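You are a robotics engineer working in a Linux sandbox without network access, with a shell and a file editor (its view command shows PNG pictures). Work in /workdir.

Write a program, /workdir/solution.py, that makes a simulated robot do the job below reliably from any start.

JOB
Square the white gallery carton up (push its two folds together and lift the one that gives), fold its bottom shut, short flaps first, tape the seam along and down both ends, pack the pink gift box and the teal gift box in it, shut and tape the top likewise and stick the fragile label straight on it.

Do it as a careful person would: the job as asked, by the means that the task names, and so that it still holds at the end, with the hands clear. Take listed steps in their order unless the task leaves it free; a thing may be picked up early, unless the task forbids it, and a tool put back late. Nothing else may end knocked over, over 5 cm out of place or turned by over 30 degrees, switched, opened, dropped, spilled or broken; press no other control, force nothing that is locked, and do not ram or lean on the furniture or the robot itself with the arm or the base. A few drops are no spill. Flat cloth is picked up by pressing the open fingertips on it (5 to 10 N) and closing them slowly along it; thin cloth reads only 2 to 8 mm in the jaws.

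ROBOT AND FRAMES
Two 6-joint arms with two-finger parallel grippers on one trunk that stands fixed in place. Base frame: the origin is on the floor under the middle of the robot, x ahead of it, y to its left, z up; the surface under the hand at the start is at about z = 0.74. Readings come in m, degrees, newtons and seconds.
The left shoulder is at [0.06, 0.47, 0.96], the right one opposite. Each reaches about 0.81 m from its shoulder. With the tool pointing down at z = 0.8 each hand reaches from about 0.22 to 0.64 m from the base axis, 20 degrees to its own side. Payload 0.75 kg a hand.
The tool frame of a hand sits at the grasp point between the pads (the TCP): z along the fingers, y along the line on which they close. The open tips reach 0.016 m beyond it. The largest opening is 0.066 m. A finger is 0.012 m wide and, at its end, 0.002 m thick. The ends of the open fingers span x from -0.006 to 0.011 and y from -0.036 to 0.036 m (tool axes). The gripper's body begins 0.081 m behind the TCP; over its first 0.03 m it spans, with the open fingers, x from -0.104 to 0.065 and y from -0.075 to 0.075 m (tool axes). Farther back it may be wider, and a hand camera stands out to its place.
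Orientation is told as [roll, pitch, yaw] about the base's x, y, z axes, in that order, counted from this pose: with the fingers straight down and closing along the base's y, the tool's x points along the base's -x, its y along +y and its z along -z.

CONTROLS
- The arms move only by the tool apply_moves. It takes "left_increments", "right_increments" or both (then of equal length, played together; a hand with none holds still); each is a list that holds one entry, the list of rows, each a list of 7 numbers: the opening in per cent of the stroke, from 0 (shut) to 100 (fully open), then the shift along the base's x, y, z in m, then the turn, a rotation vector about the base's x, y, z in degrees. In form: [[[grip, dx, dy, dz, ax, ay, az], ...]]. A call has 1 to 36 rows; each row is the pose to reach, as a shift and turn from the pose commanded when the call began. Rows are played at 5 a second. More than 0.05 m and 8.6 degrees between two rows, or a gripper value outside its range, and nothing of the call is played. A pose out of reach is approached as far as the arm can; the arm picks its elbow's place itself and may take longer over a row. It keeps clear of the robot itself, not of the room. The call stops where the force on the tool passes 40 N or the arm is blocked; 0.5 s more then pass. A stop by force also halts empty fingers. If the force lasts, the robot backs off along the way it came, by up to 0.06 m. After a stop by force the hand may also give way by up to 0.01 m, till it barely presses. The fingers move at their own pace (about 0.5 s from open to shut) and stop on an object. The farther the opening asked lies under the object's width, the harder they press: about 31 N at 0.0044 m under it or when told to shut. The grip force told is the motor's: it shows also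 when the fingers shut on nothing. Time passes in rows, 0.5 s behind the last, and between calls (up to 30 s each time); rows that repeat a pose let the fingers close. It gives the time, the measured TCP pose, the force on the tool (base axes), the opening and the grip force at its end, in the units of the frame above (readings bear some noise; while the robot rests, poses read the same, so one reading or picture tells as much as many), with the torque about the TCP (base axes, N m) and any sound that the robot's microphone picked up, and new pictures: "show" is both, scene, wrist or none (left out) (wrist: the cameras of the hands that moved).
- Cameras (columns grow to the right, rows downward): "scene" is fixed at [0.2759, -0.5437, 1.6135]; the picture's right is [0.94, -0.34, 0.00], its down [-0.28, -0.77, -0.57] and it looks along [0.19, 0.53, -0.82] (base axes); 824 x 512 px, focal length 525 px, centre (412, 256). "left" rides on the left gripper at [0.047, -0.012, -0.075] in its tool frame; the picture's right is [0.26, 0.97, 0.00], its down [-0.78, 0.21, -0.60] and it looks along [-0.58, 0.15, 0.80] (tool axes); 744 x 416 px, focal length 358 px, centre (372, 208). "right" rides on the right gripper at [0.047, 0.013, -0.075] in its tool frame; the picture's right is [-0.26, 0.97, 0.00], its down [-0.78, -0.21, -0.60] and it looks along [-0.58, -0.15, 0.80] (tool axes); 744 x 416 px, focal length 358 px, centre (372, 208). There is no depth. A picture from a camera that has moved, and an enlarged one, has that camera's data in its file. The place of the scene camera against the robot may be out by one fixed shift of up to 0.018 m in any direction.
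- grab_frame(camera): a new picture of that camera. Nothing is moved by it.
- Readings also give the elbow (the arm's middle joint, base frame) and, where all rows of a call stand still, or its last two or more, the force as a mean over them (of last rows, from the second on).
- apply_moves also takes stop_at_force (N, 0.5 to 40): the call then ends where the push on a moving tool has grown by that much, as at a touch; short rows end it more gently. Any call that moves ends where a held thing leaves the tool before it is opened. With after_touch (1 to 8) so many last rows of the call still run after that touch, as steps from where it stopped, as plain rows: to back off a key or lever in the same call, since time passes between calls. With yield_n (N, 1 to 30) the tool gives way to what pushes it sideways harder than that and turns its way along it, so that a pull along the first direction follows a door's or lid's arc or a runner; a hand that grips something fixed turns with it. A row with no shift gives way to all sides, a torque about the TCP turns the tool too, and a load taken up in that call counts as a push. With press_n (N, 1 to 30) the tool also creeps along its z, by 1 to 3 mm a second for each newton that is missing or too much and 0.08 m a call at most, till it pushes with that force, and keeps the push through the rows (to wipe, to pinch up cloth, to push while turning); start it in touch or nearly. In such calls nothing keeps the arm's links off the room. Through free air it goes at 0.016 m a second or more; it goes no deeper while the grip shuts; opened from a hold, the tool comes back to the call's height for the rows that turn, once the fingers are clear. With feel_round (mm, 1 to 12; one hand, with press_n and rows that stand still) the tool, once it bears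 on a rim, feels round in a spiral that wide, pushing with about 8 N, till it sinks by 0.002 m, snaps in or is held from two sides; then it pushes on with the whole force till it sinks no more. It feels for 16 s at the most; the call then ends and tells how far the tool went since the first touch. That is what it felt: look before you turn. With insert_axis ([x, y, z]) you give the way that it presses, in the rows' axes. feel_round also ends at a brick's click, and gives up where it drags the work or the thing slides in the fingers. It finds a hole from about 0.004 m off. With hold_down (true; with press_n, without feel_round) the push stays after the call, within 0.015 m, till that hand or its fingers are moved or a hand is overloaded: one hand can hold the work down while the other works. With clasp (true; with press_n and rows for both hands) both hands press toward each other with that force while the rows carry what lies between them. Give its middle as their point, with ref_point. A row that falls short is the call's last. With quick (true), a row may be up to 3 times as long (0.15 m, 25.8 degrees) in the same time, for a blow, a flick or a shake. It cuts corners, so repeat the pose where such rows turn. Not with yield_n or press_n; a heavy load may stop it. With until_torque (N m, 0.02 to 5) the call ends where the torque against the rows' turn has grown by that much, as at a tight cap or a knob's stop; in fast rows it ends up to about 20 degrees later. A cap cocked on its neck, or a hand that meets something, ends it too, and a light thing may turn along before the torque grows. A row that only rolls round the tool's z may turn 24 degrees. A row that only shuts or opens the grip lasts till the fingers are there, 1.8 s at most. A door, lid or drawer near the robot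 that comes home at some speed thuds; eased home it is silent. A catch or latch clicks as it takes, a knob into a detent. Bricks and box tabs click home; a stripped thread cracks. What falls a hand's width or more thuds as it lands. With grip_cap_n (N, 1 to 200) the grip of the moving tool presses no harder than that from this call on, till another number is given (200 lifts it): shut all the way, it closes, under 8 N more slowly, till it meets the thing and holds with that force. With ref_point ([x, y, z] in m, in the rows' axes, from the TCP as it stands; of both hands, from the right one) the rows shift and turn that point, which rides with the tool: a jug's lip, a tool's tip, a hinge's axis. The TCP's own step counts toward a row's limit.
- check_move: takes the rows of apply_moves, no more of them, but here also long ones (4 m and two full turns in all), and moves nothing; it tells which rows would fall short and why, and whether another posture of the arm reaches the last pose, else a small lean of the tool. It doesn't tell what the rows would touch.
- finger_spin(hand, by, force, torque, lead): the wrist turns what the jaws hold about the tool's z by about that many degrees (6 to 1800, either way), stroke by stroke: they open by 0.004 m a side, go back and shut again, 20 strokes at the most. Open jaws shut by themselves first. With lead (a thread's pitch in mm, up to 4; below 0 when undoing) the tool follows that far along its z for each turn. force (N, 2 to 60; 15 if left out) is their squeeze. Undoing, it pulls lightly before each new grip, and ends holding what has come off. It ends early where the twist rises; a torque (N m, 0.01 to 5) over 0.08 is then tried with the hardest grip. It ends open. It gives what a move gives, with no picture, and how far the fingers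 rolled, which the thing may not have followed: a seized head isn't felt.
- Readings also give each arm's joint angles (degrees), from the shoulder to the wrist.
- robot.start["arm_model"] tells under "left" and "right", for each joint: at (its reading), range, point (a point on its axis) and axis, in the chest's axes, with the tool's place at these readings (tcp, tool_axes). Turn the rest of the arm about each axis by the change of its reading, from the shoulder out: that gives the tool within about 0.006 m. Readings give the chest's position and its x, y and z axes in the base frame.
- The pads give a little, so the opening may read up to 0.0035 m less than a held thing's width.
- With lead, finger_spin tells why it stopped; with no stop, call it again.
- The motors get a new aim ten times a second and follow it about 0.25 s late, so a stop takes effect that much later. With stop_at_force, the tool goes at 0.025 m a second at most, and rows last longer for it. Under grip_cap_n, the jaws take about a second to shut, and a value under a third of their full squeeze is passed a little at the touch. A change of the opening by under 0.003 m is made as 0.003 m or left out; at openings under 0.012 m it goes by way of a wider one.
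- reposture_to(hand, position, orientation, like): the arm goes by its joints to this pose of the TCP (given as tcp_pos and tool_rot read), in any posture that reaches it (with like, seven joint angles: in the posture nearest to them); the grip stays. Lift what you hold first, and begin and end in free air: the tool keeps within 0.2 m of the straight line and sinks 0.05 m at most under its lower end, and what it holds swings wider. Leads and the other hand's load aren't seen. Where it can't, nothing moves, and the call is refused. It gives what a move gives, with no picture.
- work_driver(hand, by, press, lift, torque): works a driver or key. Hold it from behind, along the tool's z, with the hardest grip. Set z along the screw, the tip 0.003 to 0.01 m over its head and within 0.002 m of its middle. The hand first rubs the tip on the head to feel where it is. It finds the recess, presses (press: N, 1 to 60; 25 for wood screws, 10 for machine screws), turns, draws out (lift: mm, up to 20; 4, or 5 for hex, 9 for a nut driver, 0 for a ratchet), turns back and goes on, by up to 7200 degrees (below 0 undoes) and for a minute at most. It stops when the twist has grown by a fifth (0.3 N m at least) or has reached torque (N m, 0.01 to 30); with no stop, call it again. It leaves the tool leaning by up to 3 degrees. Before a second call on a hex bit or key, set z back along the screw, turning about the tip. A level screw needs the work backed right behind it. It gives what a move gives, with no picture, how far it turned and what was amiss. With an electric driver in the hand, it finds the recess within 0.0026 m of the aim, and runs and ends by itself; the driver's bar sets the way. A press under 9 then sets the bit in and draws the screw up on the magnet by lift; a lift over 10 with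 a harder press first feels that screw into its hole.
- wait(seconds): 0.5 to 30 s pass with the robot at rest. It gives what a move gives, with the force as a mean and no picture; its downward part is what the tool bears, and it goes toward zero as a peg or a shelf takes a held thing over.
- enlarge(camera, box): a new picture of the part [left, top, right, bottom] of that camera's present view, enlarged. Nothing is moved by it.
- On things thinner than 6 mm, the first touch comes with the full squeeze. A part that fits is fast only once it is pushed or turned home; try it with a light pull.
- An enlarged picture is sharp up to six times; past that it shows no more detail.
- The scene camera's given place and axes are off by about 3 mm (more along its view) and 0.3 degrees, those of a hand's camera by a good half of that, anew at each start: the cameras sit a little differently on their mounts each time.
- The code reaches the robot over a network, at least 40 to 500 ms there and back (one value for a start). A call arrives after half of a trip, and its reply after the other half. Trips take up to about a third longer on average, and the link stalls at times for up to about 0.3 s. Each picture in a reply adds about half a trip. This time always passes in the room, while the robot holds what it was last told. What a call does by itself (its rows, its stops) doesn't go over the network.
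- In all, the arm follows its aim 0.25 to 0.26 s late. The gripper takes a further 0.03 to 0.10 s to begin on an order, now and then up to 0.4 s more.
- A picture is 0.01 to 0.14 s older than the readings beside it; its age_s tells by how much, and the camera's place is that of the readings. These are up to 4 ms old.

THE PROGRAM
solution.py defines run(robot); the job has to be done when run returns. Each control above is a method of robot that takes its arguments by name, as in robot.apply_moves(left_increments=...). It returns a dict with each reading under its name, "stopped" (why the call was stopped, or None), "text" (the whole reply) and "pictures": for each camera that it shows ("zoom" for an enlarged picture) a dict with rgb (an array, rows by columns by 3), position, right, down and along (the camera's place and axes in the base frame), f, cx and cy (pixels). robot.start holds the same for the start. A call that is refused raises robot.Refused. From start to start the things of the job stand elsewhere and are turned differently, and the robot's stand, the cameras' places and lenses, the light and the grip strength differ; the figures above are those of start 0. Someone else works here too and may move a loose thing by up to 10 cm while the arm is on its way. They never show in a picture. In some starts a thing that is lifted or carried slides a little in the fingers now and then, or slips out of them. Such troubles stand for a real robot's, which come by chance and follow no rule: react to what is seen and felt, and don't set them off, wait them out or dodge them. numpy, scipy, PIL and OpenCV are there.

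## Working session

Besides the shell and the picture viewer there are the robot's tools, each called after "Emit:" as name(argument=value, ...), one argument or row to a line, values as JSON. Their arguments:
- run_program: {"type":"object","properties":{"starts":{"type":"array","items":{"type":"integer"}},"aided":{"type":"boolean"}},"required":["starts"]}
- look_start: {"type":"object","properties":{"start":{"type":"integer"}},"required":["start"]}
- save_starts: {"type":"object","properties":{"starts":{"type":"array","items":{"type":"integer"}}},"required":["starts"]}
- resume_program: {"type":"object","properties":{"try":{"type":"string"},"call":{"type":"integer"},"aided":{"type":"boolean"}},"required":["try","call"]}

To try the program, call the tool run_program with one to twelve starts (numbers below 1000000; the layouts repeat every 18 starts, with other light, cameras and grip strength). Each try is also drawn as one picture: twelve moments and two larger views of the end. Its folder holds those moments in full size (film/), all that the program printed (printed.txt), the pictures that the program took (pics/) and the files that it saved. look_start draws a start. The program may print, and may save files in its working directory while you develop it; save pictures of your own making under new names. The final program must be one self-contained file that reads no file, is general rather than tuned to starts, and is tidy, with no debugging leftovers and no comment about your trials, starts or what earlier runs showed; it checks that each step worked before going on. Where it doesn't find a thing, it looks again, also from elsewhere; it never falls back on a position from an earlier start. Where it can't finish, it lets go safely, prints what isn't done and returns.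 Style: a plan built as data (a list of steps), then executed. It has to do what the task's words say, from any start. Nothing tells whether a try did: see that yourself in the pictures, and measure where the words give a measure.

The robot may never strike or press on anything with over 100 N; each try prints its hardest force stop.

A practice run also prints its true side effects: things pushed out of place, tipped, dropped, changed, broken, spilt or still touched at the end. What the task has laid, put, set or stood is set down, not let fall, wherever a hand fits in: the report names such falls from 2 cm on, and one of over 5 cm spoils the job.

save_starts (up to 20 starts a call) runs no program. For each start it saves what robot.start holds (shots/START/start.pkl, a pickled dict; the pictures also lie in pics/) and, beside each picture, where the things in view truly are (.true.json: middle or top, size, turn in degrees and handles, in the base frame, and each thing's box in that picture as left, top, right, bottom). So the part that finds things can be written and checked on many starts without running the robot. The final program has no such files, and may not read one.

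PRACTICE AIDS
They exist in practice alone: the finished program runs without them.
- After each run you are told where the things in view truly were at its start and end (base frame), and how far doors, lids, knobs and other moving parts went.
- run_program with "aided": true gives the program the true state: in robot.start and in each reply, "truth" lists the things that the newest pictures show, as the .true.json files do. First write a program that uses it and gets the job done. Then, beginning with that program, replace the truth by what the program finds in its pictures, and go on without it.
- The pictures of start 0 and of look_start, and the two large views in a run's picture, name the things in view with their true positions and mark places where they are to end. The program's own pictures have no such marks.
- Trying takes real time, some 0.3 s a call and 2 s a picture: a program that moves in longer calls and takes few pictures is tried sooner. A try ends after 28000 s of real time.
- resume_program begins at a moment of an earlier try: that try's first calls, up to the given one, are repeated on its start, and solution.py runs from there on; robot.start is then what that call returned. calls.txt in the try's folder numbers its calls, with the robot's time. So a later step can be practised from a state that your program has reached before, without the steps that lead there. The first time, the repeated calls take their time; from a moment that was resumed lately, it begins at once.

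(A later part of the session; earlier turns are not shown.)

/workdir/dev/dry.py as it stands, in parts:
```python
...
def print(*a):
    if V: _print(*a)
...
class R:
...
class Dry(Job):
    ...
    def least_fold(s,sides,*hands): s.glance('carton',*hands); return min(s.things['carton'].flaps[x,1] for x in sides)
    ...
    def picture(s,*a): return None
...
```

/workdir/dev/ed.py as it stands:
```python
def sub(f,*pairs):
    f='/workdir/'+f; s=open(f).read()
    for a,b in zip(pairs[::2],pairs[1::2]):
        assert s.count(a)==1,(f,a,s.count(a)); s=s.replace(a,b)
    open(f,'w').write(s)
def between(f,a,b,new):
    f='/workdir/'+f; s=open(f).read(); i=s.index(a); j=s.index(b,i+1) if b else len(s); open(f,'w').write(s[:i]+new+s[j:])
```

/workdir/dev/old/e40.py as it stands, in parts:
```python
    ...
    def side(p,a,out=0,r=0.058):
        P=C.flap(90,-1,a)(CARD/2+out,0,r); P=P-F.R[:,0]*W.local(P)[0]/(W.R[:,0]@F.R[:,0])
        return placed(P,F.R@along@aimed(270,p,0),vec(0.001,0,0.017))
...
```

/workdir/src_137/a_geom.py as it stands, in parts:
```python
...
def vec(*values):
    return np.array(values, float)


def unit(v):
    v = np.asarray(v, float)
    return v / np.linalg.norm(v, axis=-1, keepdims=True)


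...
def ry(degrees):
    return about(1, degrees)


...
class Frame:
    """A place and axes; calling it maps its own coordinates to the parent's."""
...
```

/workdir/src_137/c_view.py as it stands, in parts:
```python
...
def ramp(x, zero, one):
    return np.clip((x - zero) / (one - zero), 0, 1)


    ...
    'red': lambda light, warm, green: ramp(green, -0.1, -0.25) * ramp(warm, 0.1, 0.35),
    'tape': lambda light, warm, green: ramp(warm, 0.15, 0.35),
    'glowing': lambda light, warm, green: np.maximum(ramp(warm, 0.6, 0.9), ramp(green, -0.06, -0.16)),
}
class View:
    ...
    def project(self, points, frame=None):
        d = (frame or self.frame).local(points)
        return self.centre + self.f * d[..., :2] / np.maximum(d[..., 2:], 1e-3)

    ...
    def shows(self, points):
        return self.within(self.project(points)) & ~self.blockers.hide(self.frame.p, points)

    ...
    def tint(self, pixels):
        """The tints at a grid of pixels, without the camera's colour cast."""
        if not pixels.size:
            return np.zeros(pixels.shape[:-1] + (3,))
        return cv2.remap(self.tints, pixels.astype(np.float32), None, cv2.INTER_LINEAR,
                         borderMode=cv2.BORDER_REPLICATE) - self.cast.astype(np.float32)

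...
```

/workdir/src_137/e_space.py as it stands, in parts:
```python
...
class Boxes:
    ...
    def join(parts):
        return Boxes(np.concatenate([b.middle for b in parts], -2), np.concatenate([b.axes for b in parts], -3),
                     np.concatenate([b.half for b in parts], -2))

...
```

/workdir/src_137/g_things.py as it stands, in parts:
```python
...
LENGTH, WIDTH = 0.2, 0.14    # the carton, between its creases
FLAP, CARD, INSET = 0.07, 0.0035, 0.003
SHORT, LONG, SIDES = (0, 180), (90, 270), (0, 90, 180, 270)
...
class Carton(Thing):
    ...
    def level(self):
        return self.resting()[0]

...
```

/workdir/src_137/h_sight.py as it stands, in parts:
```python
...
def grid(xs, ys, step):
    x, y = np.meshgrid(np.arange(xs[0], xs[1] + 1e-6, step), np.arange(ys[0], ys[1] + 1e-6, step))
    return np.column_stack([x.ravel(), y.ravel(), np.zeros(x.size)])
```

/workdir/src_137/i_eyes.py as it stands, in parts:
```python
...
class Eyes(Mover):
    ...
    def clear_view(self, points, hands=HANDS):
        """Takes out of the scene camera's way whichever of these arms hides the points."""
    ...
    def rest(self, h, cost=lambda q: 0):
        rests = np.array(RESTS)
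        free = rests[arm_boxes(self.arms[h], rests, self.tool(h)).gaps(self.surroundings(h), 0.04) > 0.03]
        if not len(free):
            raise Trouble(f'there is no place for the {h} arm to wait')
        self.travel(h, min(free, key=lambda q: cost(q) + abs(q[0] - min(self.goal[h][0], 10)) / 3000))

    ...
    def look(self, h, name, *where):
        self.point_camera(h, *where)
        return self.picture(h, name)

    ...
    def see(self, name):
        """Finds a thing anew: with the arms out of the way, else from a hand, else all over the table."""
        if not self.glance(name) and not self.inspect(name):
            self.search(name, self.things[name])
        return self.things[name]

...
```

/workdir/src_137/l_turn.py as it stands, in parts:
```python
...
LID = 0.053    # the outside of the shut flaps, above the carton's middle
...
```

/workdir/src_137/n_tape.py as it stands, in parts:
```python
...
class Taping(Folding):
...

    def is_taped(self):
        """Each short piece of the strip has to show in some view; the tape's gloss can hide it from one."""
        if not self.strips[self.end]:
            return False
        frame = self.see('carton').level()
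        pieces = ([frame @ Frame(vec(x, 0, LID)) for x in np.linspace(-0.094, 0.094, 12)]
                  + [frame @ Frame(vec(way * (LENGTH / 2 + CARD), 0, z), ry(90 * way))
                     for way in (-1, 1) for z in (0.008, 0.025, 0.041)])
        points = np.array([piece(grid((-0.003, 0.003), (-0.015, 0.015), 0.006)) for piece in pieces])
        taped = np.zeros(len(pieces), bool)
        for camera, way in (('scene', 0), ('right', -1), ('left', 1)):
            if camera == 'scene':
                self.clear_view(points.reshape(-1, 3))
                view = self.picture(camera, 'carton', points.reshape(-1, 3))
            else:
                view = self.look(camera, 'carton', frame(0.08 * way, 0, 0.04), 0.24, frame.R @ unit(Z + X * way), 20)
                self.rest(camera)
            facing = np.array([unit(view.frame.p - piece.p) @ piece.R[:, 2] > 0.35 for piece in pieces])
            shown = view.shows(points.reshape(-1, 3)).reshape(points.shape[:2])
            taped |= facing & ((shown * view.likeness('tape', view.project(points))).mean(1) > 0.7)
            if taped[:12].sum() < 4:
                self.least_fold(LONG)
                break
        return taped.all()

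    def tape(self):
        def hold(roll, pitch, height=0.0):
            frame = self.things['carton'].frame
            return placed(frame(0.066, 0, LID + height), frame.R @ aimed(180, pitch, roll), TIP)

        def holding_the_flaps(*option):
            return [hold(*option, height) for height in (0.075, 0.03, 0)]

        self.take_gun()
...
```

View /workdir/pics/m.png

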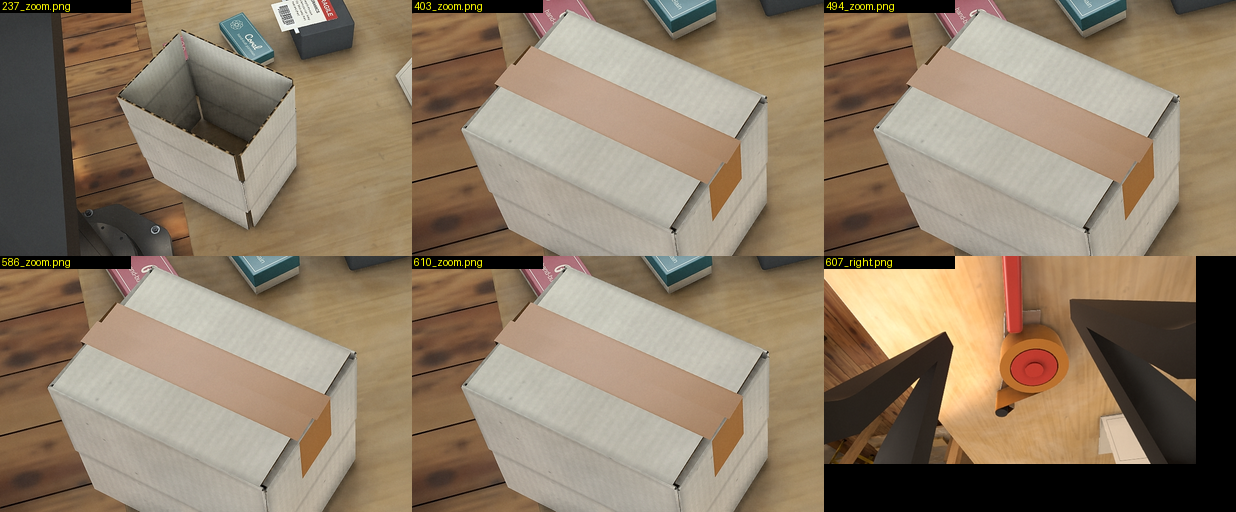

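```bash
cd /workdir && cat src/e_space.py; cat src/m_fold.py
```

```text
# -------------------------------------------------------------- free space


class Boxes:
    """Oriented boxes: middles, axes and half sizes, with any leading dimensions."""

    def __init__(self, middle, axes, half):
        self.middle, self.axes, self.half = middle, axes, np.broadcast_to(half, middle.shape)

    @staticmethod
    def spanning(*spans):
        """Boxes along the axes, each given as (x0, x1, y0, y1, z0, z1)."""
        s = np.array(spans, float).reshape(-1, 3, 2)
        return Boxes(s.mean(2), np.tile(np.eye(3), (len(s), 1, 1)), np.abs(s[..., 1] - s[..., 0]) / 2)

    @staticmethod
    def join(parts):
        return Boxes(np.concatenate([b.middle for b in parts], -2), np.concatenate([b.axes for b in parts], -3),
                     np.concatenate([b.half for b in parts], -2))

    def carried(self, p, R):
        """The boxes, moved by one pose or by many."""
        return Boxes(p[..., None, :] + self.middle @ np.swapaxes(R, -1, -2), R[..., None, :, :] @ self.axes, self.half)

    def at(self, frame):
        return self.carried(frame.p, frame.R)

    def grown(self, margin):
        return Boxes(self.middle, self.axes, self.half + margin)

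    def lowest(self):
        return (self.middle[:, 2] - (np.abs(self.axes[:, 2]) * self.half).sum(1)).min()

    def faces(self, most):
        """Points just inside the faces of a few of the boxes."""
        some = slice(None, None, len(self.middle) // most + 1)
        reach = np.swapaxes(self.axes[some] * np.maximum(self.half[some, None] - 0.003, 0), 1, 2)
        return (self.middle[some, None] + np.concatenate([reach, -reach], 1)).reshape(-1, 3)

    def edges(self, spacing):
        """Points along all but the shortest edges, and the edges' directions."""
        points, ways = [], []
        for middle, axes, half in zip(self.middle, self.axes, self.half):
            for axis in np.nonzero(half > 0.004)[0]:
                n = int(np.ceil(2 * half[axis] / spacing - 0.01))
                signs = np.stack(np.meshgrid((2 * np.arange(n) + 1) / n - 1, (-1, 1), (-1, 1)), -1).reshape(-1, 3)
                points.append(middle + (np.roll(signs, axis, 1) * half) @ axes.T)
                ways.append(np.tile(axes[:, axis], (4 * n, 1)))
        return np.concatenate(points), np.concatenate(ways)

    def entries(self, eye, points):
        """For each box, line from the eye to a point, and axis: how far along the line
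        it comes between the box's faces; infinite where it misses the box."""
        start = np.einsum('kj,kji->ki', eye - self.middle, self.axes)[:, None]
        way = (points - eye) @ self.axes + 1e-12
        a, b = (-self.half[:, None] - start) / way, (self.half[:, None] - start) / way
        near, far = np.minimum(a, b), np.maximum(a, b).min(-1, keepdims=True)
        return np.where((near.max(-1, keepdims=True) < far) & (far > 0), near, np.inf)

    def hide(self, eye, points, beyond=1.0):
        """Whether the line from the eye to each point, lengthened beyond times, meets a box."""
        return (self.entries(eye, points).max(-1) < beyond).any(0)

    def gaps(self, other, most=0.05):
        """For each of many poses of these boxes, their least separation from the others, capped."""
        shape = self.middle.shape[:1] + other.middle.shape[-2:]
        middle, half = np.broadcast_to(other.middle, shape), np.broadcast_to(other.half, shape)
        axes = np.broadcast_to(other.axes, shape + (3,))
        offset = np.einsum('nakj,nkji->naki', self.middle[:, :, None] - middle[:, None], axes)
        rough = np.linalg.norm(np.maximum(np.abs(offset) - half[:, None], 0), axis=-1)
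        n, a, k = np.nonzero(rough - np.linalg.norm(self.half, axis=-1)[..., None] < most)
        t, ha, hb = offset[n, a, k], self.half[n, a], half[n, k]
        edges = np.swapaxes(self.axes[n, a], -1, -2) @ axes[n, k]
        crossed = np.cross(edges[:, :, None], np.eye(3)).reshape(-1, 9, 3)
        length = np.linalg.norm(crossed, axis=-1, keepdims=True)
        normals = np.concatenate([edges, np.broadcast_to(np.eye(3), edges.shape),
                                  np.where(length > 1e-3, crossed / np.maximum(length, 1e-3), X)], 1)
        apart = (np.abs(normals @ t[..., None]) - np.abs(normals) @ hb[..., None]
                 - np.abs(normals @ np.swapaxes(edges, -1, -2)) @ ha[..., None]).max((1, 2))
        gaps = np.full(shape[0], float(most))
        np.minimum.at(gaps, n, apart)
        return gaps


HAND_BODY = Boxes.spanning((-0.030, 0.032, -0.076, 0.076, -0.104, -0.079),    # rail
                           (-0.114, 0.014, -0.025, 0.025, -0.143, -0.101),    # motor and depth camera
                           (0.030, 0.068, -0.033, 0.033, -0.098, -0.076),     # small camera
                           (-0.035, 0.035, -0.035, 0.035, -0.235, -0.140))    # wrist
FINGER_SLICES = ((-0.004, 0.014, 0.008, 0.000, 0.017), (-0.009, 0.019, 0.015, -0.020, 0.000),
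                 (-0.015, 0.026, 0.025, -0.045, -0.020), (-0.027, 0.032, 0.028, -0.079, -0.045))
TABLE_TOP = 0.74
TABLE = Boxes.spanning((0.17, 1.3, -1, 1, 0.6, TABLE_TOP))
TRUNK = Boxes.spanning((-0.3, 0.17, -0.62, 0.62, 0.5, 0.833))


def finger_boxes(opening, skip=0):
    """The fingers in tool axes, without their first skip slices."""
    return Boxes.spanning(*[(x0, x1, side * opening / 2, side * (opening / 2 + thick), z0, z1)
                            for x0, x1, thick, z0, z1 in FINGER_SLICES[skip:] for side in (1, -1)])


def hand_boxes(opening, skip=0):
    return Boxes.join([HAND_BODY, finger_boxes(opening, skip)])


def link_boxes(a, b, radius):
    along = unit(b - a)
    across = unit(np.cross(Z + 0.01 * X, along))
    half = np.linalg.norm(b - a, axis=-1, keepdims=True) / 2 * X + radius * vec(0.7, 1, 1)
    axes = np.stack([along, across, np.cross(along, across)], -1)
    return Boxes(((a + b) / 2)[..., None, :], axes[..., None, :, :], half[..., None, :])


def arm_boxes(arm, q, tool):
    """The arm at these joint readings, with the boxes that ride on its tool."""
    elbow, wrist, p, R = arm.chain(q + arm.errors[:6])
    shift = arm.errors[6:9] / 1000
    return Boxes.join([tool.carried(p + shift, R), link_boxes(elbow + shift, wrist + shift, 0.038),
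                       link_boxes(arm.shoulder + 0 * elbow, elbow, 0.04)])


def find_route(start, goal, gaps, margin=0.015):
    """Corners of a way in joint space along which gaps(q) stays over the margin,
    or over as much of it as the two ends have themselves."""
    ends = gaps(np.array([start, goal]))
    if ends[1] < -0.002:
        raise Trouble('there is no room for the hand')
    weight = vec(1, 1, 0.7, 0.4, 0.5, 0.3)

    def free(a, b):
        q = a + (b - a) * np.linspace(0, 1, 2 + int(np.abs((b - a) * weight).max() / 1.0))[:, None]
        need = np.minimum(*(gap - 0.001 + 0.0008 * np.abs((q - end) * weight).max(1)
                            for gap, end in zip(ends, (start, goal))))
        return (gaps(q) >= np.minimum(need, margin)).all()

    if free(start, goal):
        return [goal]
    random = np.random.default_rng(0)
    trees = [[start], [-1]], [[goal], [-1]]
    low = np.maximum(np.minimum(start, goal) - vec(35, 45, 35, 50, 45, 60), JOINT_LOW)
    high = np.minimum(np.maximum(start, goal) + vec(35, 15, 35, 50, 45, 60), JOINT_HIGH)
    for i in range(4000):
        (nodes, parents), (others, _) = trees[i % 2], trees[1 - i % 2]
        sample = random.uniform(low, high)
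        near = int(np.argmin(np.linalg.norm((np.array(nodes) - sample) * weight, axis=1)))
        reach = random.choice([4, 10, 25]) / np.linalg.norm((sample - nodes[near]) * weight)
        new = nodes[near] + (sample - nodes[near]) * min(1, reach)
        if not free(nodes[near], new):
            continue
        nodes.append(new)
        parents.append(near)
        meet = int(np.argmin(np.linalg.norm((np.array(others) - new) * weight, axis=1)))
        if free(new, others[meet]):
            break
    else:
        raise Trouble('no free way was found for the arm')
    halves = []
    for (nodes, parents), k in zip(trees, (len(nodes) - 1, meet)[::1 - 2 * (i % 2)]):
        halves.append([])
        while k >= 0:
            halves[-1].append(nodes[k])
            k = parents[k]
    way = halves[0][::-1] + halves[1]
    for _ in range(60):
        if len(way) < 3:
            break
        a, b = np.sort(random.uniform(0, len(way) - 1, 2))
        qa, qb = (way[int(s)] + (way[int(s) + 1] - way[int(s)]) * (s % 1) for s in (a, b))
        if int(a) < int(b) and free(qa, qb):
            way = way[:int(a) + 1] + [qa, qb] + way[int(b) + 1:]
    corners, k = [], 0
    while k < len(way) - 1:
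        k = next(j for j in range(len(way) - 1, k, -1) if j == k + 1 or free(way[k], way[j]))
        corners.append(way[k])
    return corners




# ------------------------------------------------------------ folding flaps

SHORT_SHUT = 85    # from here on, the long flaps pass over the short ones


class Folding(Turning):
    """Folds the upper flaps. Each has to go well past its place, since the card springs back."""

    def __init__(self, robot):
        super().__init__(robot)
        self.overbend = {}    # (end, side): the angle to which that short flap was last pushed

    def expect_flaps(self, angles):
        self.things['carton'] = self.things['carton'].bent({(side, 1): angle for side, angle in angles.items()})

    def least_fold(self, sides, *hands):
        """Measures these upper flaps, whatever their angles, and gives the smaller one."""
        if not self.glance('carton', *hands):
            self.see('carton')
            self.glance('carton', *hands)
        carton = self.things['carton']
        for side in sides:
            angles = range(-6, 112 if side in SHORT else 91, 3)
            carton = max((carton.bent({(side, 1): angle}) for angle in angles), key=lambda c: evidence(c, self.views))
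        self.things['carton'] = Fit(carton.varied, carton.spread, self.views, (0.005, 0.003)).thing
        return min(self.things['carton'].flaps[side, 1] for side in sides)

    def short_flaps_shut(self):
        frame = self.see('carton').frame
        if (self.end, 0) not in self.overbend:
            return False
        self.point_camera('left', frame(0, 0, CREASE[0]), 0.26, frame.R @ unit(Z + X), 20)
        return self.least_fold(SHORT, 'left') >= SHORT_SHUT

    def fold_short_flaps(self):
        carton = self.things['carton']
        if self.end == 'bottom' and max(carton.flaps[side, 1] for side in SHORT) < 15:
            self.break_crease()
        else:
            self.squeeze_short_flaps()

    def break_crease(self):
        """Bends one short flap by a pinch; that keeps the open tube from shearing flat."""
        def pinch(side, roll, lean, angle):
            return self.things['carton'].flap(side, 1, angle) @ Frame(Z * 0.06, rx(lean) @ tool_axes(-Z, X * roll))

        def bending_a_flap(*option):
            start = self.things['carton'].flaps[option[0], 1]
            return [pinch(*option, start) + Z * 0.05] + [pinch(*option, a) for a in np.linspace(start, 50, 6)]

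        where, = self.close_in('carton', Way('right', bending_a_flap, [
            (side, roll, lean) for lean in (0, 15, -15) for side in (180, 0) for roll in (1, -1)], 0.03))
        path = bending_a_flap(*where)
        self.go('right', path[1], 0.015)
        self.go('right', 0.0, hold=3, options={'grip_cap_n': 20})
        self.go('right', path[2:], 0.008, turn=4, hold=2)
        self.go('right', [pinch(*where, 40), pinch(*where, 28)], 0.008, turn=4)
        self.go('right', 0.03, hold=2)
        self.go('right', backed(self.aim('right'), 0.06))
        self.expect_flaps({where[0]: 26})

    def squeeze_short_flaps(self):
        """Each hand pushes its flap in with one finger, then squeezes the crease between flap and wall."""
        sides, leans = {'right': 180, 'left': 0}, {'right': 0, 'left': 16}

        def at(h, angle, roll, out=0.0):
            def course(*values):
                return np.interp(angle, [0, 30, 60, 90, 110, 135, 160, 175], values)
            carton = self.things['carton']
            wall = carton.wall(sides[h])
            pitch = course(32, 25, 15, 8, 4, 0, 0, 0) + leans[h] * course(0.5, 0.6, 0.8, 1, 1, 1, 1, 1)
            R, opening = wall.R @ aimed(180, pitch, roll), course(50, 55, 63, 66, 65, 48, 20, 10) / 1000
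            point = carton.flap(sides[h], 1, angle)(CARD / 2 + out + 0.002 * max(0, cosd(angle)), 0,
                                                    course(56, 56, 54, 50, 47, 42, 38, 36) / 1000)
            return placed(point - R[:, 0] * 0.01, R, fingertip(-np.sign(R[:, 1] @ wall.R[:, 0]), opening)), opening

        def pushing(h, angle):
            frame, opening = at(h, angle, rolls[h])
            return self.pressing(h, frame, -Z * 4 * sind(angle) * ramp(angle - start(h), 0, 20)), opening

        def start(h):
            return self.things['carton'].flaps[sides[h], 1]

        def folding_a_short_flap(h, roll):
            return ([at(h, start(h), roll, 0.02)[0] + Z * (0.04 + 0.04 * sind(start(h)))]
                    + [at(h, angle, roll)[0] for angle in np.linspace(start(h), 175, 10)])

        if max(map(start, sides)) > 45:
            del sides[max(sides, key=start)]
        rolls = dict(self.close_in('carton', *[Way(h, folding_a_short_flap, [(h, 90), (h, -90)], 0.055, (other(h),))
                                               for h in sides]))
        ends = {}
        for h, side in sides.items():
            last = self.overbend.get((self.end, side))
            ends[h] = 163 if last is None else min(175, last + 2 * max(0, 89 - start(h)))
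            self.overbend[self.end, side] = ends[h]
        self.move(0.01, **{h: at(h, start(h), rolls[h], 0.008) for h in sides})
        self.settle(*sides)
        self.move(0.006, hold=1, options={'grip_cap_n': FULL_GRIP},
                  **{h: [pushing(h, a) for a in np.linspace(start(h), ends[h], 30)] for h in sides})
        self.call('wait', seconds=9)
        self.move(0.01, hold=1, **{h: [at(h, a, rolls[h]) for a in np.linspace(ends[h], 75, 10)] for h in sides})
        self.move(**{h: self.aim(h) + Z * 0.08 for h in sides})
        self.expect_flaps({side: 88 for side in sides.values()})

    def long_flaps_folded(self):
        return self.least_fold(LONG) > 36

    def fold_long_flaps(self):
        """Both hands lay the long flaps flat; they spring half open till the tape holds them.
        Where one has jammed on a short flap, the other goes first and holds the short flaps down."""
        sides = {'right': 90, 'left': 270}

        def at(h, angle, roll, yaw, out=0.0):
            carton = self.things['carton']
            point = carton.flap(sides[h], 1, angle)(CARD / 2 + 0.002 + out, 0, 0.056 - 0.008 * angle / 90)
            return placed(point, carton.wall(sides[h]).R @ aimed(180 + yaw, 55 - angle / 9, roll), TIP)

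        def start(h):
            return self.things['carton'].flaps[sides[h], 1]

        def folding_a_long_flap(h, option):
            return ([at(h, start(h), *option, 0.025) + Z * 0.02]
                    + [at(h, angle, *option) for angle in np.linspace(start(h), 90, 7)])

        if min(map(start, sides)) < 12 and not self.is_at(FOLDING_PLACE, 0.02, 7):
            with contextlib.suppress(NoPosture):
                return self.carry(FOLDING_PLACE)
        options = [(roll, yaw) for yaw in (0, 20, -20, 40, -40, 55, -55) for roll in (0, 90, -90, 180)]
        ways = dict(self.close_in('carton', *[Way(h, folding_a_long_flap, [(h, o) for o in options], 0.0, (other(h),))
                                              for h in sides]))
        self.move(0.01, **{h: at(h, start(h), *ways[h], 0.006) for h in sides})
        self.settle(*sides)
        folds = {h: [at(h, angle, *ways[h]) for angle in np.linspace(start(h), 92, 19)] for h in sides}
        for h in sides:
            if start(h) > 30 > start(other(h)):
                self.go(h, folds.pop(h), 0.006)
                self.press(h, at(h, 90, *ways[h]), -Z * 8)
        self.move(0.006, hold=1, **folds)
        self.call('wait', seconds=6)
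        self.move(0.008, **{h: [at(h, a, *ways[h]) for a in range(90, 39, -10)] + [at(h, 40, *ways[h], 0.03)]
                            for h in sides})
        self.expect_flaps({side: 46 for side in LONG})
```

View /workdir/runs/137_start123/film.png

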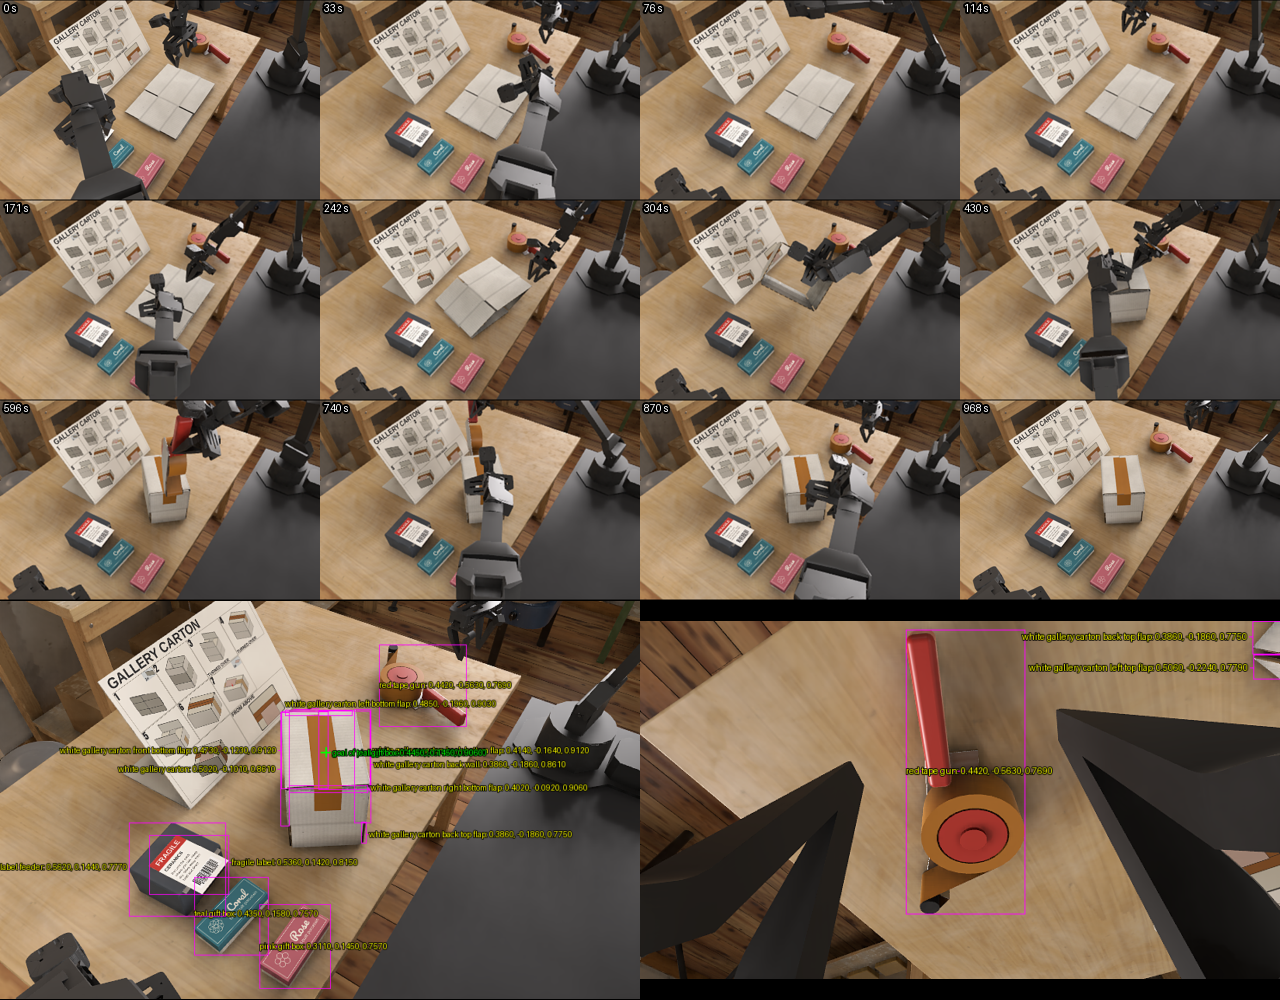

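View /workdir/runs/137_start118/film.png

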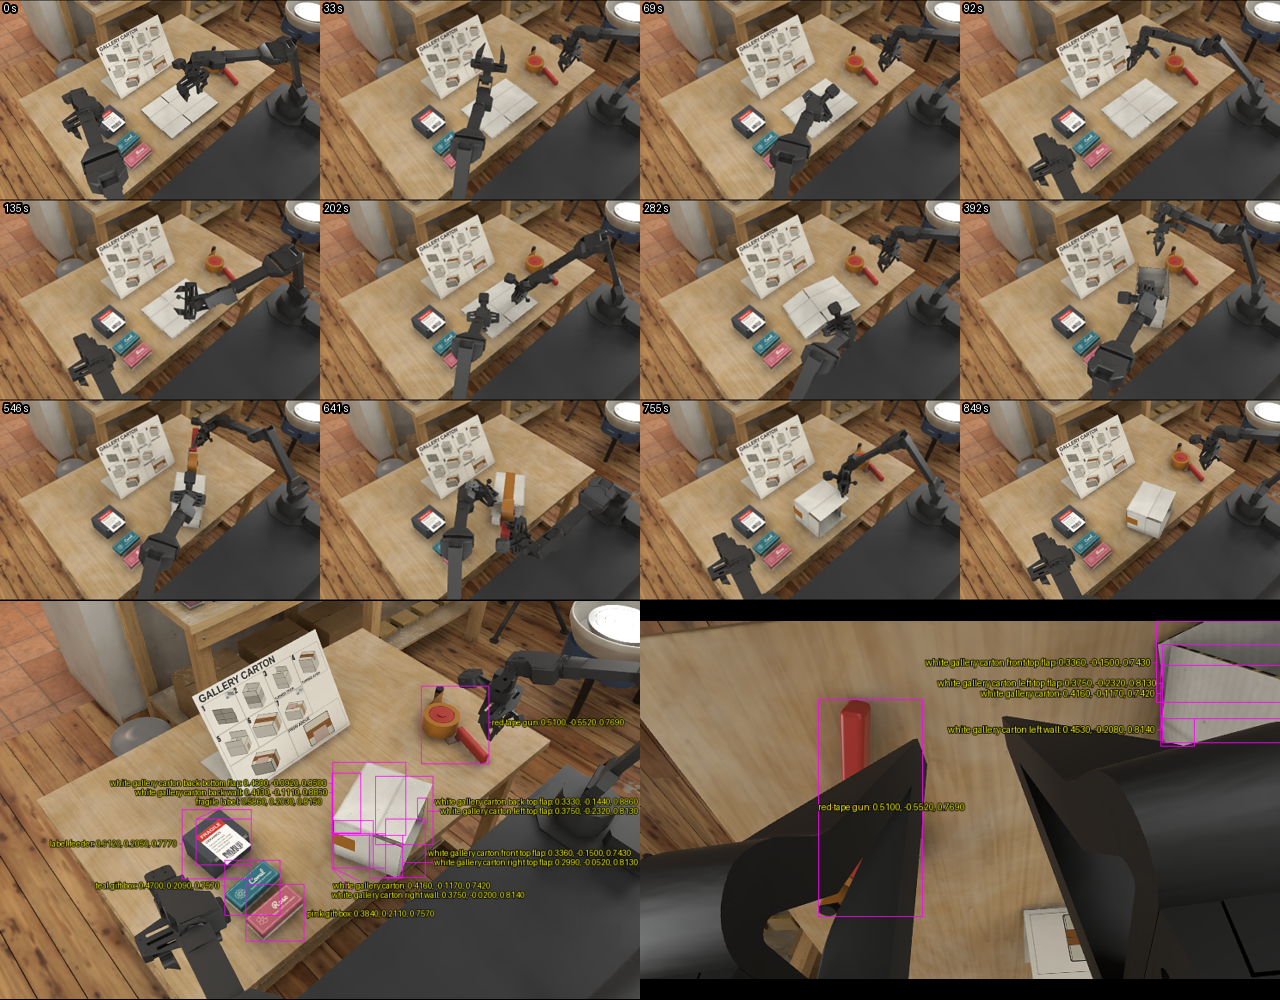

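```bash
cd /workdir && cat dev/dev3.py; cat dev/sum; cat dev/log; cat dev/ed.py; sed -n 1,60p dev/lib.py
```

```text
import os, glob, pickle, builtins, time
def print(*a):
    with open('log.txt','a') as f: f.write(' '.join(str(x) for x in a)+'\n')
np.set_printoptions(suppress=True,linewidth=200)
class _P(pickle.Pickler):
    def reducer_override(s,o):
        if isinstance(o,type) and globals().get(o.__name__) is o and o.__module__ not in('builtins',) and not o.__module__.startswith(('numpy','scipy')): return eval,(f'__import__("builtins")._G["{o.__name__}"]',)
        return NotImplemented
builtins._G=globals()
def _thing(s,d):
    s.__dict__.update(d)
    if 'parts' not in d and not isinstance(s,Carton):
        if isinstance(s,Gun): s.parts=[Gun.bright,Gun.dull]
        elif d['colour'] in('pink','teal'): s.__class__=Gift; s.parts=[GIFT_LID,GIFT_BASE]
        else: s.parts=[d['coloured'] or d['shape']]
Thing.__setstate__=_thing
def _get(s): d={k:v for k,v in s.__dict__.items() if k!='tints'}; d['rgb']=cv2.imencode('.jpg',s.rgb,[cv2.IMWRITE_JPEG_QUALITY,97,cv2.IMWRITE_JPEG_SAMPLING_FACTOR,cv2.IMWRITE_JPEG_SAMPLING_FACTOR_444])[1]; return d
def _set(s,d): s.__dict__.update(d); s.rgb=cv2.imdecode(d['rgb'],1)
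View.__getstate__=_get; View.__setstate__=_set
def dump(o,path):
    os.makedirs(os.path.dirname(path),exist_ok=True)
    with open(path,'wb') as f: _P(f).dump(o)
def mm(v): return (np.asarray(v)*1000).round().astype(int)
NAMES={90:'front',0:'left',180:'right',270:'back'}
def true_carton(T,like=None):
    "the carton from the truth, named like the one given"
    n=max((t['n'] for k,t in T.items() if k.startswith('carton') and 'leaflet' not in k))
    wall=max((T[k] for k in ('carton left wall','carton right wall','carton back wall') if k in T),key=lambda t:t['n'])
    th=wall['now'] if 'back' not in wall['name'] else 180-wall['now']
    C=Carton(Frame(Z*0),th-90,{(s,e):T.get(f'carton {NAMES[s]} {w} flap',{'now':0})['now'] for s in SIDES for e,w in((1,'bottom'),(-1,'top'))},90)
    A,B=[],[]
    for s in SIDES:
        t=T.get(f'carton {NAMES[s]} wall' if s!=90 else 'carton')
        if t and t['n']==n: A.append(C.wall(s).p); B.append(t['centre'])
        if t and t['n']==n and s!=90: A.append(C.wall(s).p+Z*0.1); B.append(np.array(t['centre'])+0.1*np.array(t['axis']))
        for e,w in((1,'bottom'),(-1,'top')):
            t=T.get(f'carton {NAMES[s]} {w} flap')
            if t and t['n']==n: A+=[C.flap(s,e).p,C.flap(s,e)(0,0,0.035)]; B+=[t['pivot'],t['centre']]
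    A,B=np.array(A),np.array(B); R=Rotation.align_vectors(B-B.mean(0),A-A.mean(0))[0].as_matrix()
    C=C.at(Frame(B.mean(0)-R@A.mean(0),R)); C.res=np.abs(C.frame(A)-B).max()
    if like is not None:
        if C.frame.R[:,2]@like.frame.R[:,2]<0: C=C.from_other_end()
        C=C.facing(like.frame.R[:,0])
    return C
def tell(C): return f"{mm(C.frame.p)} psi{heading(C.frame.R[:,0]):.0f} up{C.frame.R[2,2]:.2f} sk{C.skew:.0f} {[round(C.flaps[s,1]) for s in SIDES]} {[round(C.flaps[s,-1]) for s in SIDES]}".replace(', ',',')
def differ(C,T): return f"d{mm(C.frame.p-T.frame.p)} r{rotvec(C.frame.R@T.frame.R.T).round().astype(int)} sk{C.skew-T.skew:.0f} {[round(C.flaps[s,1]-T.flaps[s,1]) for s in SIDES]} {[round(C.flaps[s,-1]-T.flaps[s,-1]) for s in SIDES]}".replace(', ',',')
TRUE={'gun':'red tape gun','feeder':'fragile label','label':'fragile label'}
def compare(name,thing,T):
    try:
        if name=='carton': t=true_carton(T,thing); return 'T'+tell(t)+' | '+differ(thing,t)
        t=T[TRUE.get(name,name)]; c=thing.frame(0,0,GIFT[2]/2 if name in GIFTS else 0)
        return f"T{mm(t['centre'])} yaw{t.get('yaw')} tilt{t.get('tilt')} d{mm(c-t['centre'])} dyaw{wrap(heading(thing.frame.R[:,0])-t.get('yaw',0),90):.1f}"
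    except Exception as e: return 'no truth '+tell(thing) if name=='carton' else 'no truth '+str(mm(thing.frame.p))
_Base=globals().get('Job',Eyes)
class Dev(_Base):
    def __init__(s,robot):
        super().__init__(robot); s.n=0; s.truth={}; s.t0=time.time(); s.dry=type(robot).__name__=='R'
        if not s.dry and robot.start['time']>1:
            best=(9e9,)
            for f in sorted(glob.glob('/workdir/runs/*/st/index.txt'))[::-1]:
                for l in open(f):
                    x=np.array(l.split(),float); best=min(best,(round(np.abs(x[1:]-s.key()).sum(),4),-int(f.split('/')[3][:3]),f[:-9]+f'{int(x[0])}.pkl'))
            print('resumed',best); d=pickle.load(open(best[2],'rb')); [d.pop(k,0) for k in('dry','t0')]; s.__dict__.update(d); s.adrift=d.get('adrift',set())
        s.note(robot.start)
    def note(s,r):
        for t in r.get('truth') or []: s.truth[t['name'].replace('white gallery ','')]={**t,'n':s.n}
    def save(s):
        if s.dry: return
        d={k:v for k,v in s.__dict__.items() if k not in('robot','views','move','play')}; d['reading']={k:v for k,v in s.reading.items() if k!='pictures'}; dump(d,f'st/{s.n}.pkl')
        open('st/index.txt','a').write(' '.join(map(str,[s.n,*s.key()]))+'\n')
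    def key(s): return np.r_[s.reading['time']/100,s.reading['left_tcp_pos'],s.reading['right_tcp_pos']]
    def call(s,name,**k):
        r=super().call(name,**k); s.n+=1; s.note(r)
        extra=[l for l in r.get('text','').split('\n') if l and not l.startswith(('time','left_','right_','chest','left joints','right joints','stopped in','stops so far'))]
        if extra and name not in('grab_frame','enlarge'): print('  TEXT',s.n,str(extra)[:150])
        if r.get('stopped'): print('  STOP',s.n,r['stopped'][:110])
        return r
    def picture(s,camera,name=None,points=None):
        v=super().picture(camera,name,points)
        if not s.dry: dump(dict(view=v,name=name,camera=camera,truth=s.truth,things=s.things,pose={h:s.pose(h) for h in HANDS}),f'v/{s.n:04}.pkl')
        return v
    def match(s,thing,views):
        f=super().match(thing,views); s.lastfit=f'{len(views)}v b{f.borne:.2f} s{f.slack[:3].max():.2f}'
        if not f.sure(): print('   unsure',s.n,s.lastfit)
        return f
    def adopt(s,name,views):
        if name=='carton' and globals().get('CHEAT'):
            t=s.match(s.things[name],views).thing; T=true_carton(s.truth,t); T=T.at(T.frame+s.gauge)
            bad=not t.frame.near(T.frame,0.004,2.5) or abs(t.skew-T.skew)>3 or max(abs(t.flaps[x,1]-T.flaps[x,1]) for x in SIDES)>6
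            print(f'  see {s.n}',s.lastfit,'CHEAT' if bad else '','T'+tell(T),'|',differ(t,T)); s.things[name]=T if bad else t; return True
        r=super().adopt(name,views); print(f'  see {s.n} {name[:6]}',s.lastfit,compare(name,s.things[name],s.truth)); return r
    def least_fold(s,sides,*hands):
        r=super().least_fold(sides,*hands); print(f'  fold {s.n}',compare('carton',s.things['carton'],s.truth)); return r
    def see_gun(s):
        r=super().see_gun(); G=s.held['right'].grip; f=s.pose('right')@G.inverse(); t=s.truth.get('red tape gun')
        print(f'  gun {s.n}',mm(G.p),rotvec(G.R@GUN_SUNK.R.T).round(1),t and mm(f.p-t['centre']),'' if r else 'UNSEEN'); return r
    def see_held(s,h,*a):
        n,_,G=s.held[h]; r=super().see_held(h,*a); H=s.held[h].grip
        if n!='gun': print(f'  held {s.n}',mm(H.p-G.p),rotvec(H.R@G.R.T).round(1),compare(n,s.held[h].thing.at(s.pose(h)@H.inverse()),s.truth),'' if r else 'UNSEEN')
        return r
    def repose(s,h,q):
        r=super().repose(h,q)
        if not r: print('  repose refused',s.n,h,q.round())
        return r
    def roll(s,*frames):
        for f in frames:
            super().roll(f)
            if globals().get('GUN') and not s.dry: s.picture('scene','trace',s.things['carton'].edges()[0]+Z*0.05); gun_state(s,s.things['carton'].level())
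    def tape_near_wall(s,p): s.save(); print(f"== near wall @{s.n} t{s.reading['time']:.1f}"); super().tape_near_wall(p)
    def find_things(s):
        c=s.things['carton']
        try: s.gauge=(c.frame.p-true_carton(s.truth).frame.p)*vec(1,1,0); print('gauge',mm(s.gauge))
        except Exception: pass
        super().find_things()
    def search(s,name,thing):
        super().search(name,thing); print(f'  search {s.n} {name[:6]}',compare(name,s.things[name],s.truth))
    def approach(s,h,path,*a,**k):
        o=super().approach(h,path,*a,**k)
        if not s.dry: print('  ',s.n,h[0],path.__name__,[x for x in o if not isinstance(x,Frame)])
        return o
    def recover(s,trouble=None):
        import traceback
        if trouble: print('   at',s.n,[f'{f.name}:{f.lineno}' for f in traceback.extract_tb(trouble.__traceback__)][2:])
        s.troubles=getattr(s,'troubles',0)+1
        if s.troubles>globals().get('PATIENCE',0): raise KeyboardInterrupt
        super().recover(trouble)
    def effort(self, h, point=TIP):
        q = self.q(h); weight = 1 / (JOINT_FRICTION + 0.2)
        return np.linalg.lstsq(self.arms[h].give(q, point) * weight[:, None], (self.goal[h] - q) * weight)[0]
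    def st(s,*hs):
        for h in hs or HANDS:
            print(f"  [{s.n}] t={s.reading['time']:.0f} {h[0]} p{s.pose(h).p.round(4)} e{mm(s.pose(h).p-s.aim(h).p)} F{s.force(h)} w{s.width(h)} g{s.reading[h+'_gripper_force']}")
def why(g,h,frames,opening,ignore=(),skip=2):
    "prints what limits a path"
    tool=g.tool(h,opening,skip)
    parts={'trunk':TRUNK,'table':TABLE,**{n:t.boxes() for n,t in g.things.items() if n not in ignore}}
    if other(h) not in ignore: parts['other']=arm_boxes(g.arms[other(h)],g.goal[other(h)],g.tool(other(h)))
    for q in sorted(g.arms[h].solve(frames),key=lambda q:-leeway(q).min())[:1]:
        print(' leeway',leeway(q).round().tolist(),'q4',q[:,4].round().tolist(),'q2min',q[:,2].min().round())
        if np.isfinite(q).all() and leeway(q).min()>-10:
            b=arm_boxes(g.arms[h],q,tool)
            for n,p in parts.items():
                d=b.gaps(p,0.02)
                if d.min()<0.015:
                    i=int(np.argmin(d)); k=np.argmin([Boxes(b.middle[i:i+1,j:j+1],b.axes[i:i+1,j:j+1],b.half[i:i+1,j:j+1]).gaps(p)[0] for j in range(b.middle.shape[1])])
                    print('   ',n,mm(d).tolist(),'box',k,'of',b.middle.shape[1])
def run(robot):
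    g=Dev(robot)
    try: experiment(g)
    except KeyboardInterrupt: print('halted')
    except Exception as e:
        import traceback; print('TROUBLE',repr(e),[f'{f.name}:{f.lineno}' for f in traceback.extract_tb(e.__traceback__)][1:])
    g.save(); print('end call',g.n,'real',round(time.time()-g.t0),'cpu',round(time.process_time()))
def trace(g,stop=99,cams=('scene',),hs=HANDS):
    "after each move: a picture, the true carton and the hands"
    mv=g.move; n=[0]
    def move(*a,**k):
        mv(*a,**k); n[0]+=1
        import inspect; f=[x for x in inspect.stack()[1:] if x.function not in('go','press','move','lift_off')][0]
        for c in cams: g.picture(c,'trace',(g.things.get('carton') or g.carried('right')).edges()[0] if c=='scene' else None)
        try: t=tell(true_carton(g.truth,g.things.get('carton')))
        except Exception: t=''
        print(f' trace {g.n} {f.function}:{f.lineno}',t); g.st(*[h for h in hs if h in k])
        if n[0]>=stop: del g.move; raise KeyboardInterrupt
    g.move=move
def true_gun(g):
    t=g.truth['red tape gun']; G=g.pose('right')@g.held['right'].grip.inverse(); c,hp=np.array(t['centre']),np.array(t['handles'][0])
    return Frame(c,spin(np.degrees(np.cross(unit(G.R@vec(-0.0935,-0.017,0)),unit(hp-c))))@G.R)
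def gun_state(g,F,tag=''):
    G=true_gun(g); grip=g.held['right'].grip; N=g.pose('right')@grip.inverse(); D=true_carton(g.truth,g.things['carton'])
    print(f' {g.n} {tag} carton',mm(F.local(D.frame.p)),'roller',mm(F.local(G(GUN_ROLLER))),'read',mm(F.local(N(GUN_ROLLER))),'turn',rotvec(N.R.T@G.R).round(1),'eff',(g.effort('right',grip.local(GUN_ROLLER))@F.R).round(1),'w',g.width('right'))
#!/usr/bin/env python3
"sum first [last] [most lines]: one short account per try"
import sys,glob,re,subprocess,itertools
a=int(sys.argv[1]); b=int(sys.argv[2]) if len(sys.argv)>2 else 999; most=int(sys.argv[3]) if len(sys.argv)>3 else 14
for d in sorted(glob.glob('/workdir/runs/*')):
    k=d.split('/')[-1]
    if not a<=int(k[:3])<=b: continue
    L=subprocess.run(['/workdir/dev/log',k,'5000','150'],capture_output=True,text=True).stdout.split('\n')
    steps=[re.match(r'== (\d+) .*@(\d+)',l).groups() for l in L if re.match(r'== \d',l)]
    print(L[0],' '.join(f"{s}@{','.join(x[1] for x in g)}" for s,g in itertools.groupby(steps,lambda x:x[0])))
    out=[]
    for l in L[1:]:
        m=re.search(r'[| ]d\[([^\]]*)\]',l); far=m and max(abs(int(x)) for x in m.group(1).split())>9
        if l.startswith('  see') or l.startswith('  fold') or l.startswith('  search'):
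            if far: out.append(l)
        elif l and not re.match(r'==|   \d+ [lr] |  gun |resumed|gauge|share|ledge|tape (scene|right)|tape left #{18}|end call',l) and not re.search(r"heard: (rip|snap|, )+'",l): out.append(l)
    if len(out)>most: out=out[:most-4]+[f'   ... {len(out)-most} more']+out[-4:]
    for l in out: print(l[:330])
#!/usr/bin/env python3
"log [run] [tail lines] [width]; '@n' is turned into the number to resume at"
import sys,glob,re,os
r=sys.argv[1] if len(sys.argv)>1 and sys.argv[1]!='-' else sorted(os.listdir('/workdir/runs'))[-1].split('_')[0]
n=int(sys.argv[2]) if len(sys.argv)>2 else 200; w=int(sys.argv[3]) if len(sys.argv)>3 else 220
for d in sorted(glob.glob(f'/workdir/runs/{r}'+('' if '_' in r else '*'))):
    print('####',d.split('/')[-1])
    calls=[(int(l.split()[0]),float(l.split()[1])) for l in open(d+'/calls.txt') if l.split()[0].isdigit()] if os.path.exists(d+'/calls.txt') else []
    f=d+'/log.txt' if os.path.exists(d+'/log.txt') else d+'/printed.txt'
    for l in open(f).read().split('\n')[-n-1:-1]:
        m=re.search(r'@(\d+) t([\d.]+)',l)
        if m and calls: l=l.replace(m.group(0),f'@{min(calls,key=lambda c:abs(c[1]-float(m.group(2))))[0]} t{m.group(2)}')
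        if l.startswith('  TEXT'): l=re.sub(r'approached as far as the arm can|hand out of reach, ','',l)
        print(l[:w if 'TROUBLE' not in l else 900])
def sub(f,*pairs):
    f='/workdir/'+f; s=open(f).read()
    for a,b in zip(pairs[::2],pairs[1::2]):
        assert s.count(a)==1,(f,a,s.count(a)); s=s.replace(a,b)
    open(f,'w').write(s)
def between(f,a,b,new):
    f='/workdir/'+f; s=open(f).read(); i=s.index(a); j=s.index(b,i+1) if b else len(s); open(f,'w').write(s[:i]+new+s[j:])
"loads the sources for offline use"
import glob,pickle,builtins,json,sys,os,time
for _f in sorted(glob.glob('/workdir/src/[a-y]_*.py')): exec(compile(open(_f).read(),_f,'exec'))
_print=print
if os.path.exists('/workdir/dev/dev3.py'): exec(open('/workdir/dev/dev3.py').read()); print=_print
np.set_printoptions(suppress=True,linewidth=200)
def rundir(run): return glob.glob(f'/workdir/runs/{run}'+('' if '_' in str(run) else '*'))[0]
def state(run,n): return pickle.load(open(rundir(run)+f'/st/{n}.pkl','rb'))
from PIL import Image
def loadpic(path):
    p=json.load(open(path[:-4]+'.json')); p['rgb']=np.array(Image.open(path).convert('RGB')); return p
def shot_truth(s):
    T={}
    for x in sorted(glob.glob(f'/workdir/shots/{s}/pics/*.true.json')):
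        d=json.load(open(x))
        for t in (d if isinstance(d,list) else d.get('things',d)): T[t['name'].replace('white gallery ','')]=t
    return T
def plan_view(v,F,xr,yr,res=0.0005,grid=0.02):
    xs=np.arange(xr[0],xr[1],res); ys=np.arange(yr[1],yr[0],-res); P=F(np.stack([*np.meshgrid(xs,ys),np.zeros((len(ys),len(xs)))],-1))
    im=cv2.remap(v.rgb,v.project(P).astype(np.float32),None,cv2.INTER_LINEAR)
    if grid:
        for x in np.arange(np.ceil(xr[0]/grid),xr[1]/grid)*grid:
            u=int(round((x-xr[0])/res)); im[::3,min(u,len(xs)-1)]=(0,255,255); cv2.putText(im,f'{x*1000:.0f}',(u+1,10),0,0.35,(0,0,255))
        for y in np.arange(np.ceil(yr[0]/grid),yr[1]/grid)*grid:
            u=int(round((yr[1]-y)/res)); im[min(u,len(ys)-1),::3]=(0,255,255); cv2.putText(im,f'{y*1000:.0f}',(1,u-2),0,0.35,(0,0,255))
    return im
def overlay(v,thing,k=1.0,box=None):
    o=Outline(v,thing); im=cv2.resize(v.rgb,None,fx=k,fy=k,interpolation=cv2.INTER_AREA if k<1 else cv2.INTER_CUBIC)
    for u,s in zip((o.pixels+0.5)*k-0.5,o.side): cv2.circle(im,tuple(int(round(x*8)) for x in u),8,(255,0,0) if s else (0,0,255),-1,cv2.LINE_AA,3)
    if box and len(o.pixels): a=np.maximum(o.pixels.min(0)*k-15,0).astype(int); b=(o.pixels.max(0)*k+15).astype(int); im=im[a[1]:b[1],a[0]:b[0]]
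    return im
def show(ims,cols=1,name='m'):
    h=max(i.shape[0] for i in ims); w=max(i.shape[1] for i in ims); rows=-(-len(ims)//cols); M=np.zeros((rows*h,cols*w,3),np.uint8)
    for k,i in enumerate(ims): M[k//cols*h:k//cols*h+i.shape[0],k%cols*w:k%cols*w+i.shape[1]]=i if i.ndim==3 else i[...,None]
    Image.fromarray(M).save(f'/workdir/pics/{name}.png')
def saved(run,cam=None,name=None):
    "the saved pictures of a run"
    for f in sorted(glob.glob(rundir(run)+'/v/*.pkl')):
        d=pickle.load(open(f,'rb')); d['n']=int(f[-8:-4])
        if cam in (None,d['camera']) and name in (None,d['name']): yield d
def judged(v,f,k=1.0):
    "a fit's outline: green borne, red not, blue inner edges"
    im=cv2.resize(v.rgb,None,fx=k,fy=k,interpolation=cv2.INTER_AREA if k<1 else cv2.INTER_CUBIC)
    for o in f.outlines:
        if o.view is v:
            for u,s,b in zip((o.pixels+.5)*k-.5,o.side,o.borne): cv2.circle(im,tuple(int(x) for x in u),2 if s else 1,((0,255,0) if b else (255,0,0)) if s else (0,0,255),-1)
    return im
```

```bash
cd /workdir && python3 - <<'E'
exec(open('dev/ed.py').read())
between('src/n_tape.py','    def is_taped(self):','    def tape(self):','''    def tape_shown(self, view, pieces):
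        """Which of these short pieces of a strip show in the view.
        A glossy one is pale, but still browner than the bare card on either side."""
        points = np.array([piece(grid((-0.003, 0.003), (-0.015, 0.015), 0.006)) for piece in pieces])
        beside = np.array([[piece(0, y, 0) for y in (-0.04, 0.04)] for piece in pieces])
        warmth, bare = (view.tint(view.project(where))[..., 1] for where in (points, beside))
        brown = warmth > np.minimum(0.27, bare.max(1, keepdims=True) + 0.1)
        facing = np.array([unit(view.frame.p - piece.p) @ piece.R[:, 2] > 0.35 for piece in pieces])
        return facing & ((brown & view.shows(points.reshape(-1, 3)).reshape(brown.shape)).mean(1) > 0.7)

    def is_taped(self):
        """Each piece of the strip has to show in some view."""
        if not self.strips[self.end]:
            return False
        frame = self.see('carton').level()
        seam = [frame @ Frame(vec(x, 0, LID)) for x in np.linspace(-0.094, 0.094, 12)]
        pieces = seam + [frame @ Frame(vec(way * (LENGTH / 2 + CARD), 0, z), ry(90 * way))
                         for way in (-1, 1) for z in (0.008, 0.025, 0.041)]
        middles = np.array([piece.p for piece in pieces])
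        self.clear_view(middles)
        taped = self.tape_shown(self.picture('scene', 'carton', middles), pieces)
        if taped[:len(seam)].sum() < 4 and self.least_fold(LONG) < 75:
            return False
        for h, way in (('right', -1), ('left', 1)):
            view = self.look(h, 'carton', frame(0.08 * way, 0, 0.04), 0.24, frame.R @ unit(Z + X * way), 20)
            self.rest(h)
            taped |= self.tape_shown(view, pieces)
        return taped.all()

''')
sub('src/c_view.py',"    'tape': lambda light, warm, green: ramp(warm, 0.15, 0.35),\n","")
sub('dev/dev3.py',"    def tape_near_wall(s,p):","""    def tape_shown(s,v,pieces):
        r=super().tape_shown(v,pieces); print('tape',v.arm.name if v.arm else 'scene',''.join('#' if x else '.' for x in r)); return r
    def tape_near_wall(s,p):""")
E
grep -n "'tape'" src/*.py dev/dry.py; grep -n "is_taped" dev/*.py | head; dev/mk dev/plan.py GUN=1 PATIENCE=3 UNTIL=8
```

```text
dev/dry.py:25:        if sys._getframe(1).f_code.co_name=='tape': return f+Z*(s.things['carton'].frame.p[2]+LID-f(TIP)[2])
dev/dry.py:54:    def is_taped(s):
built
```

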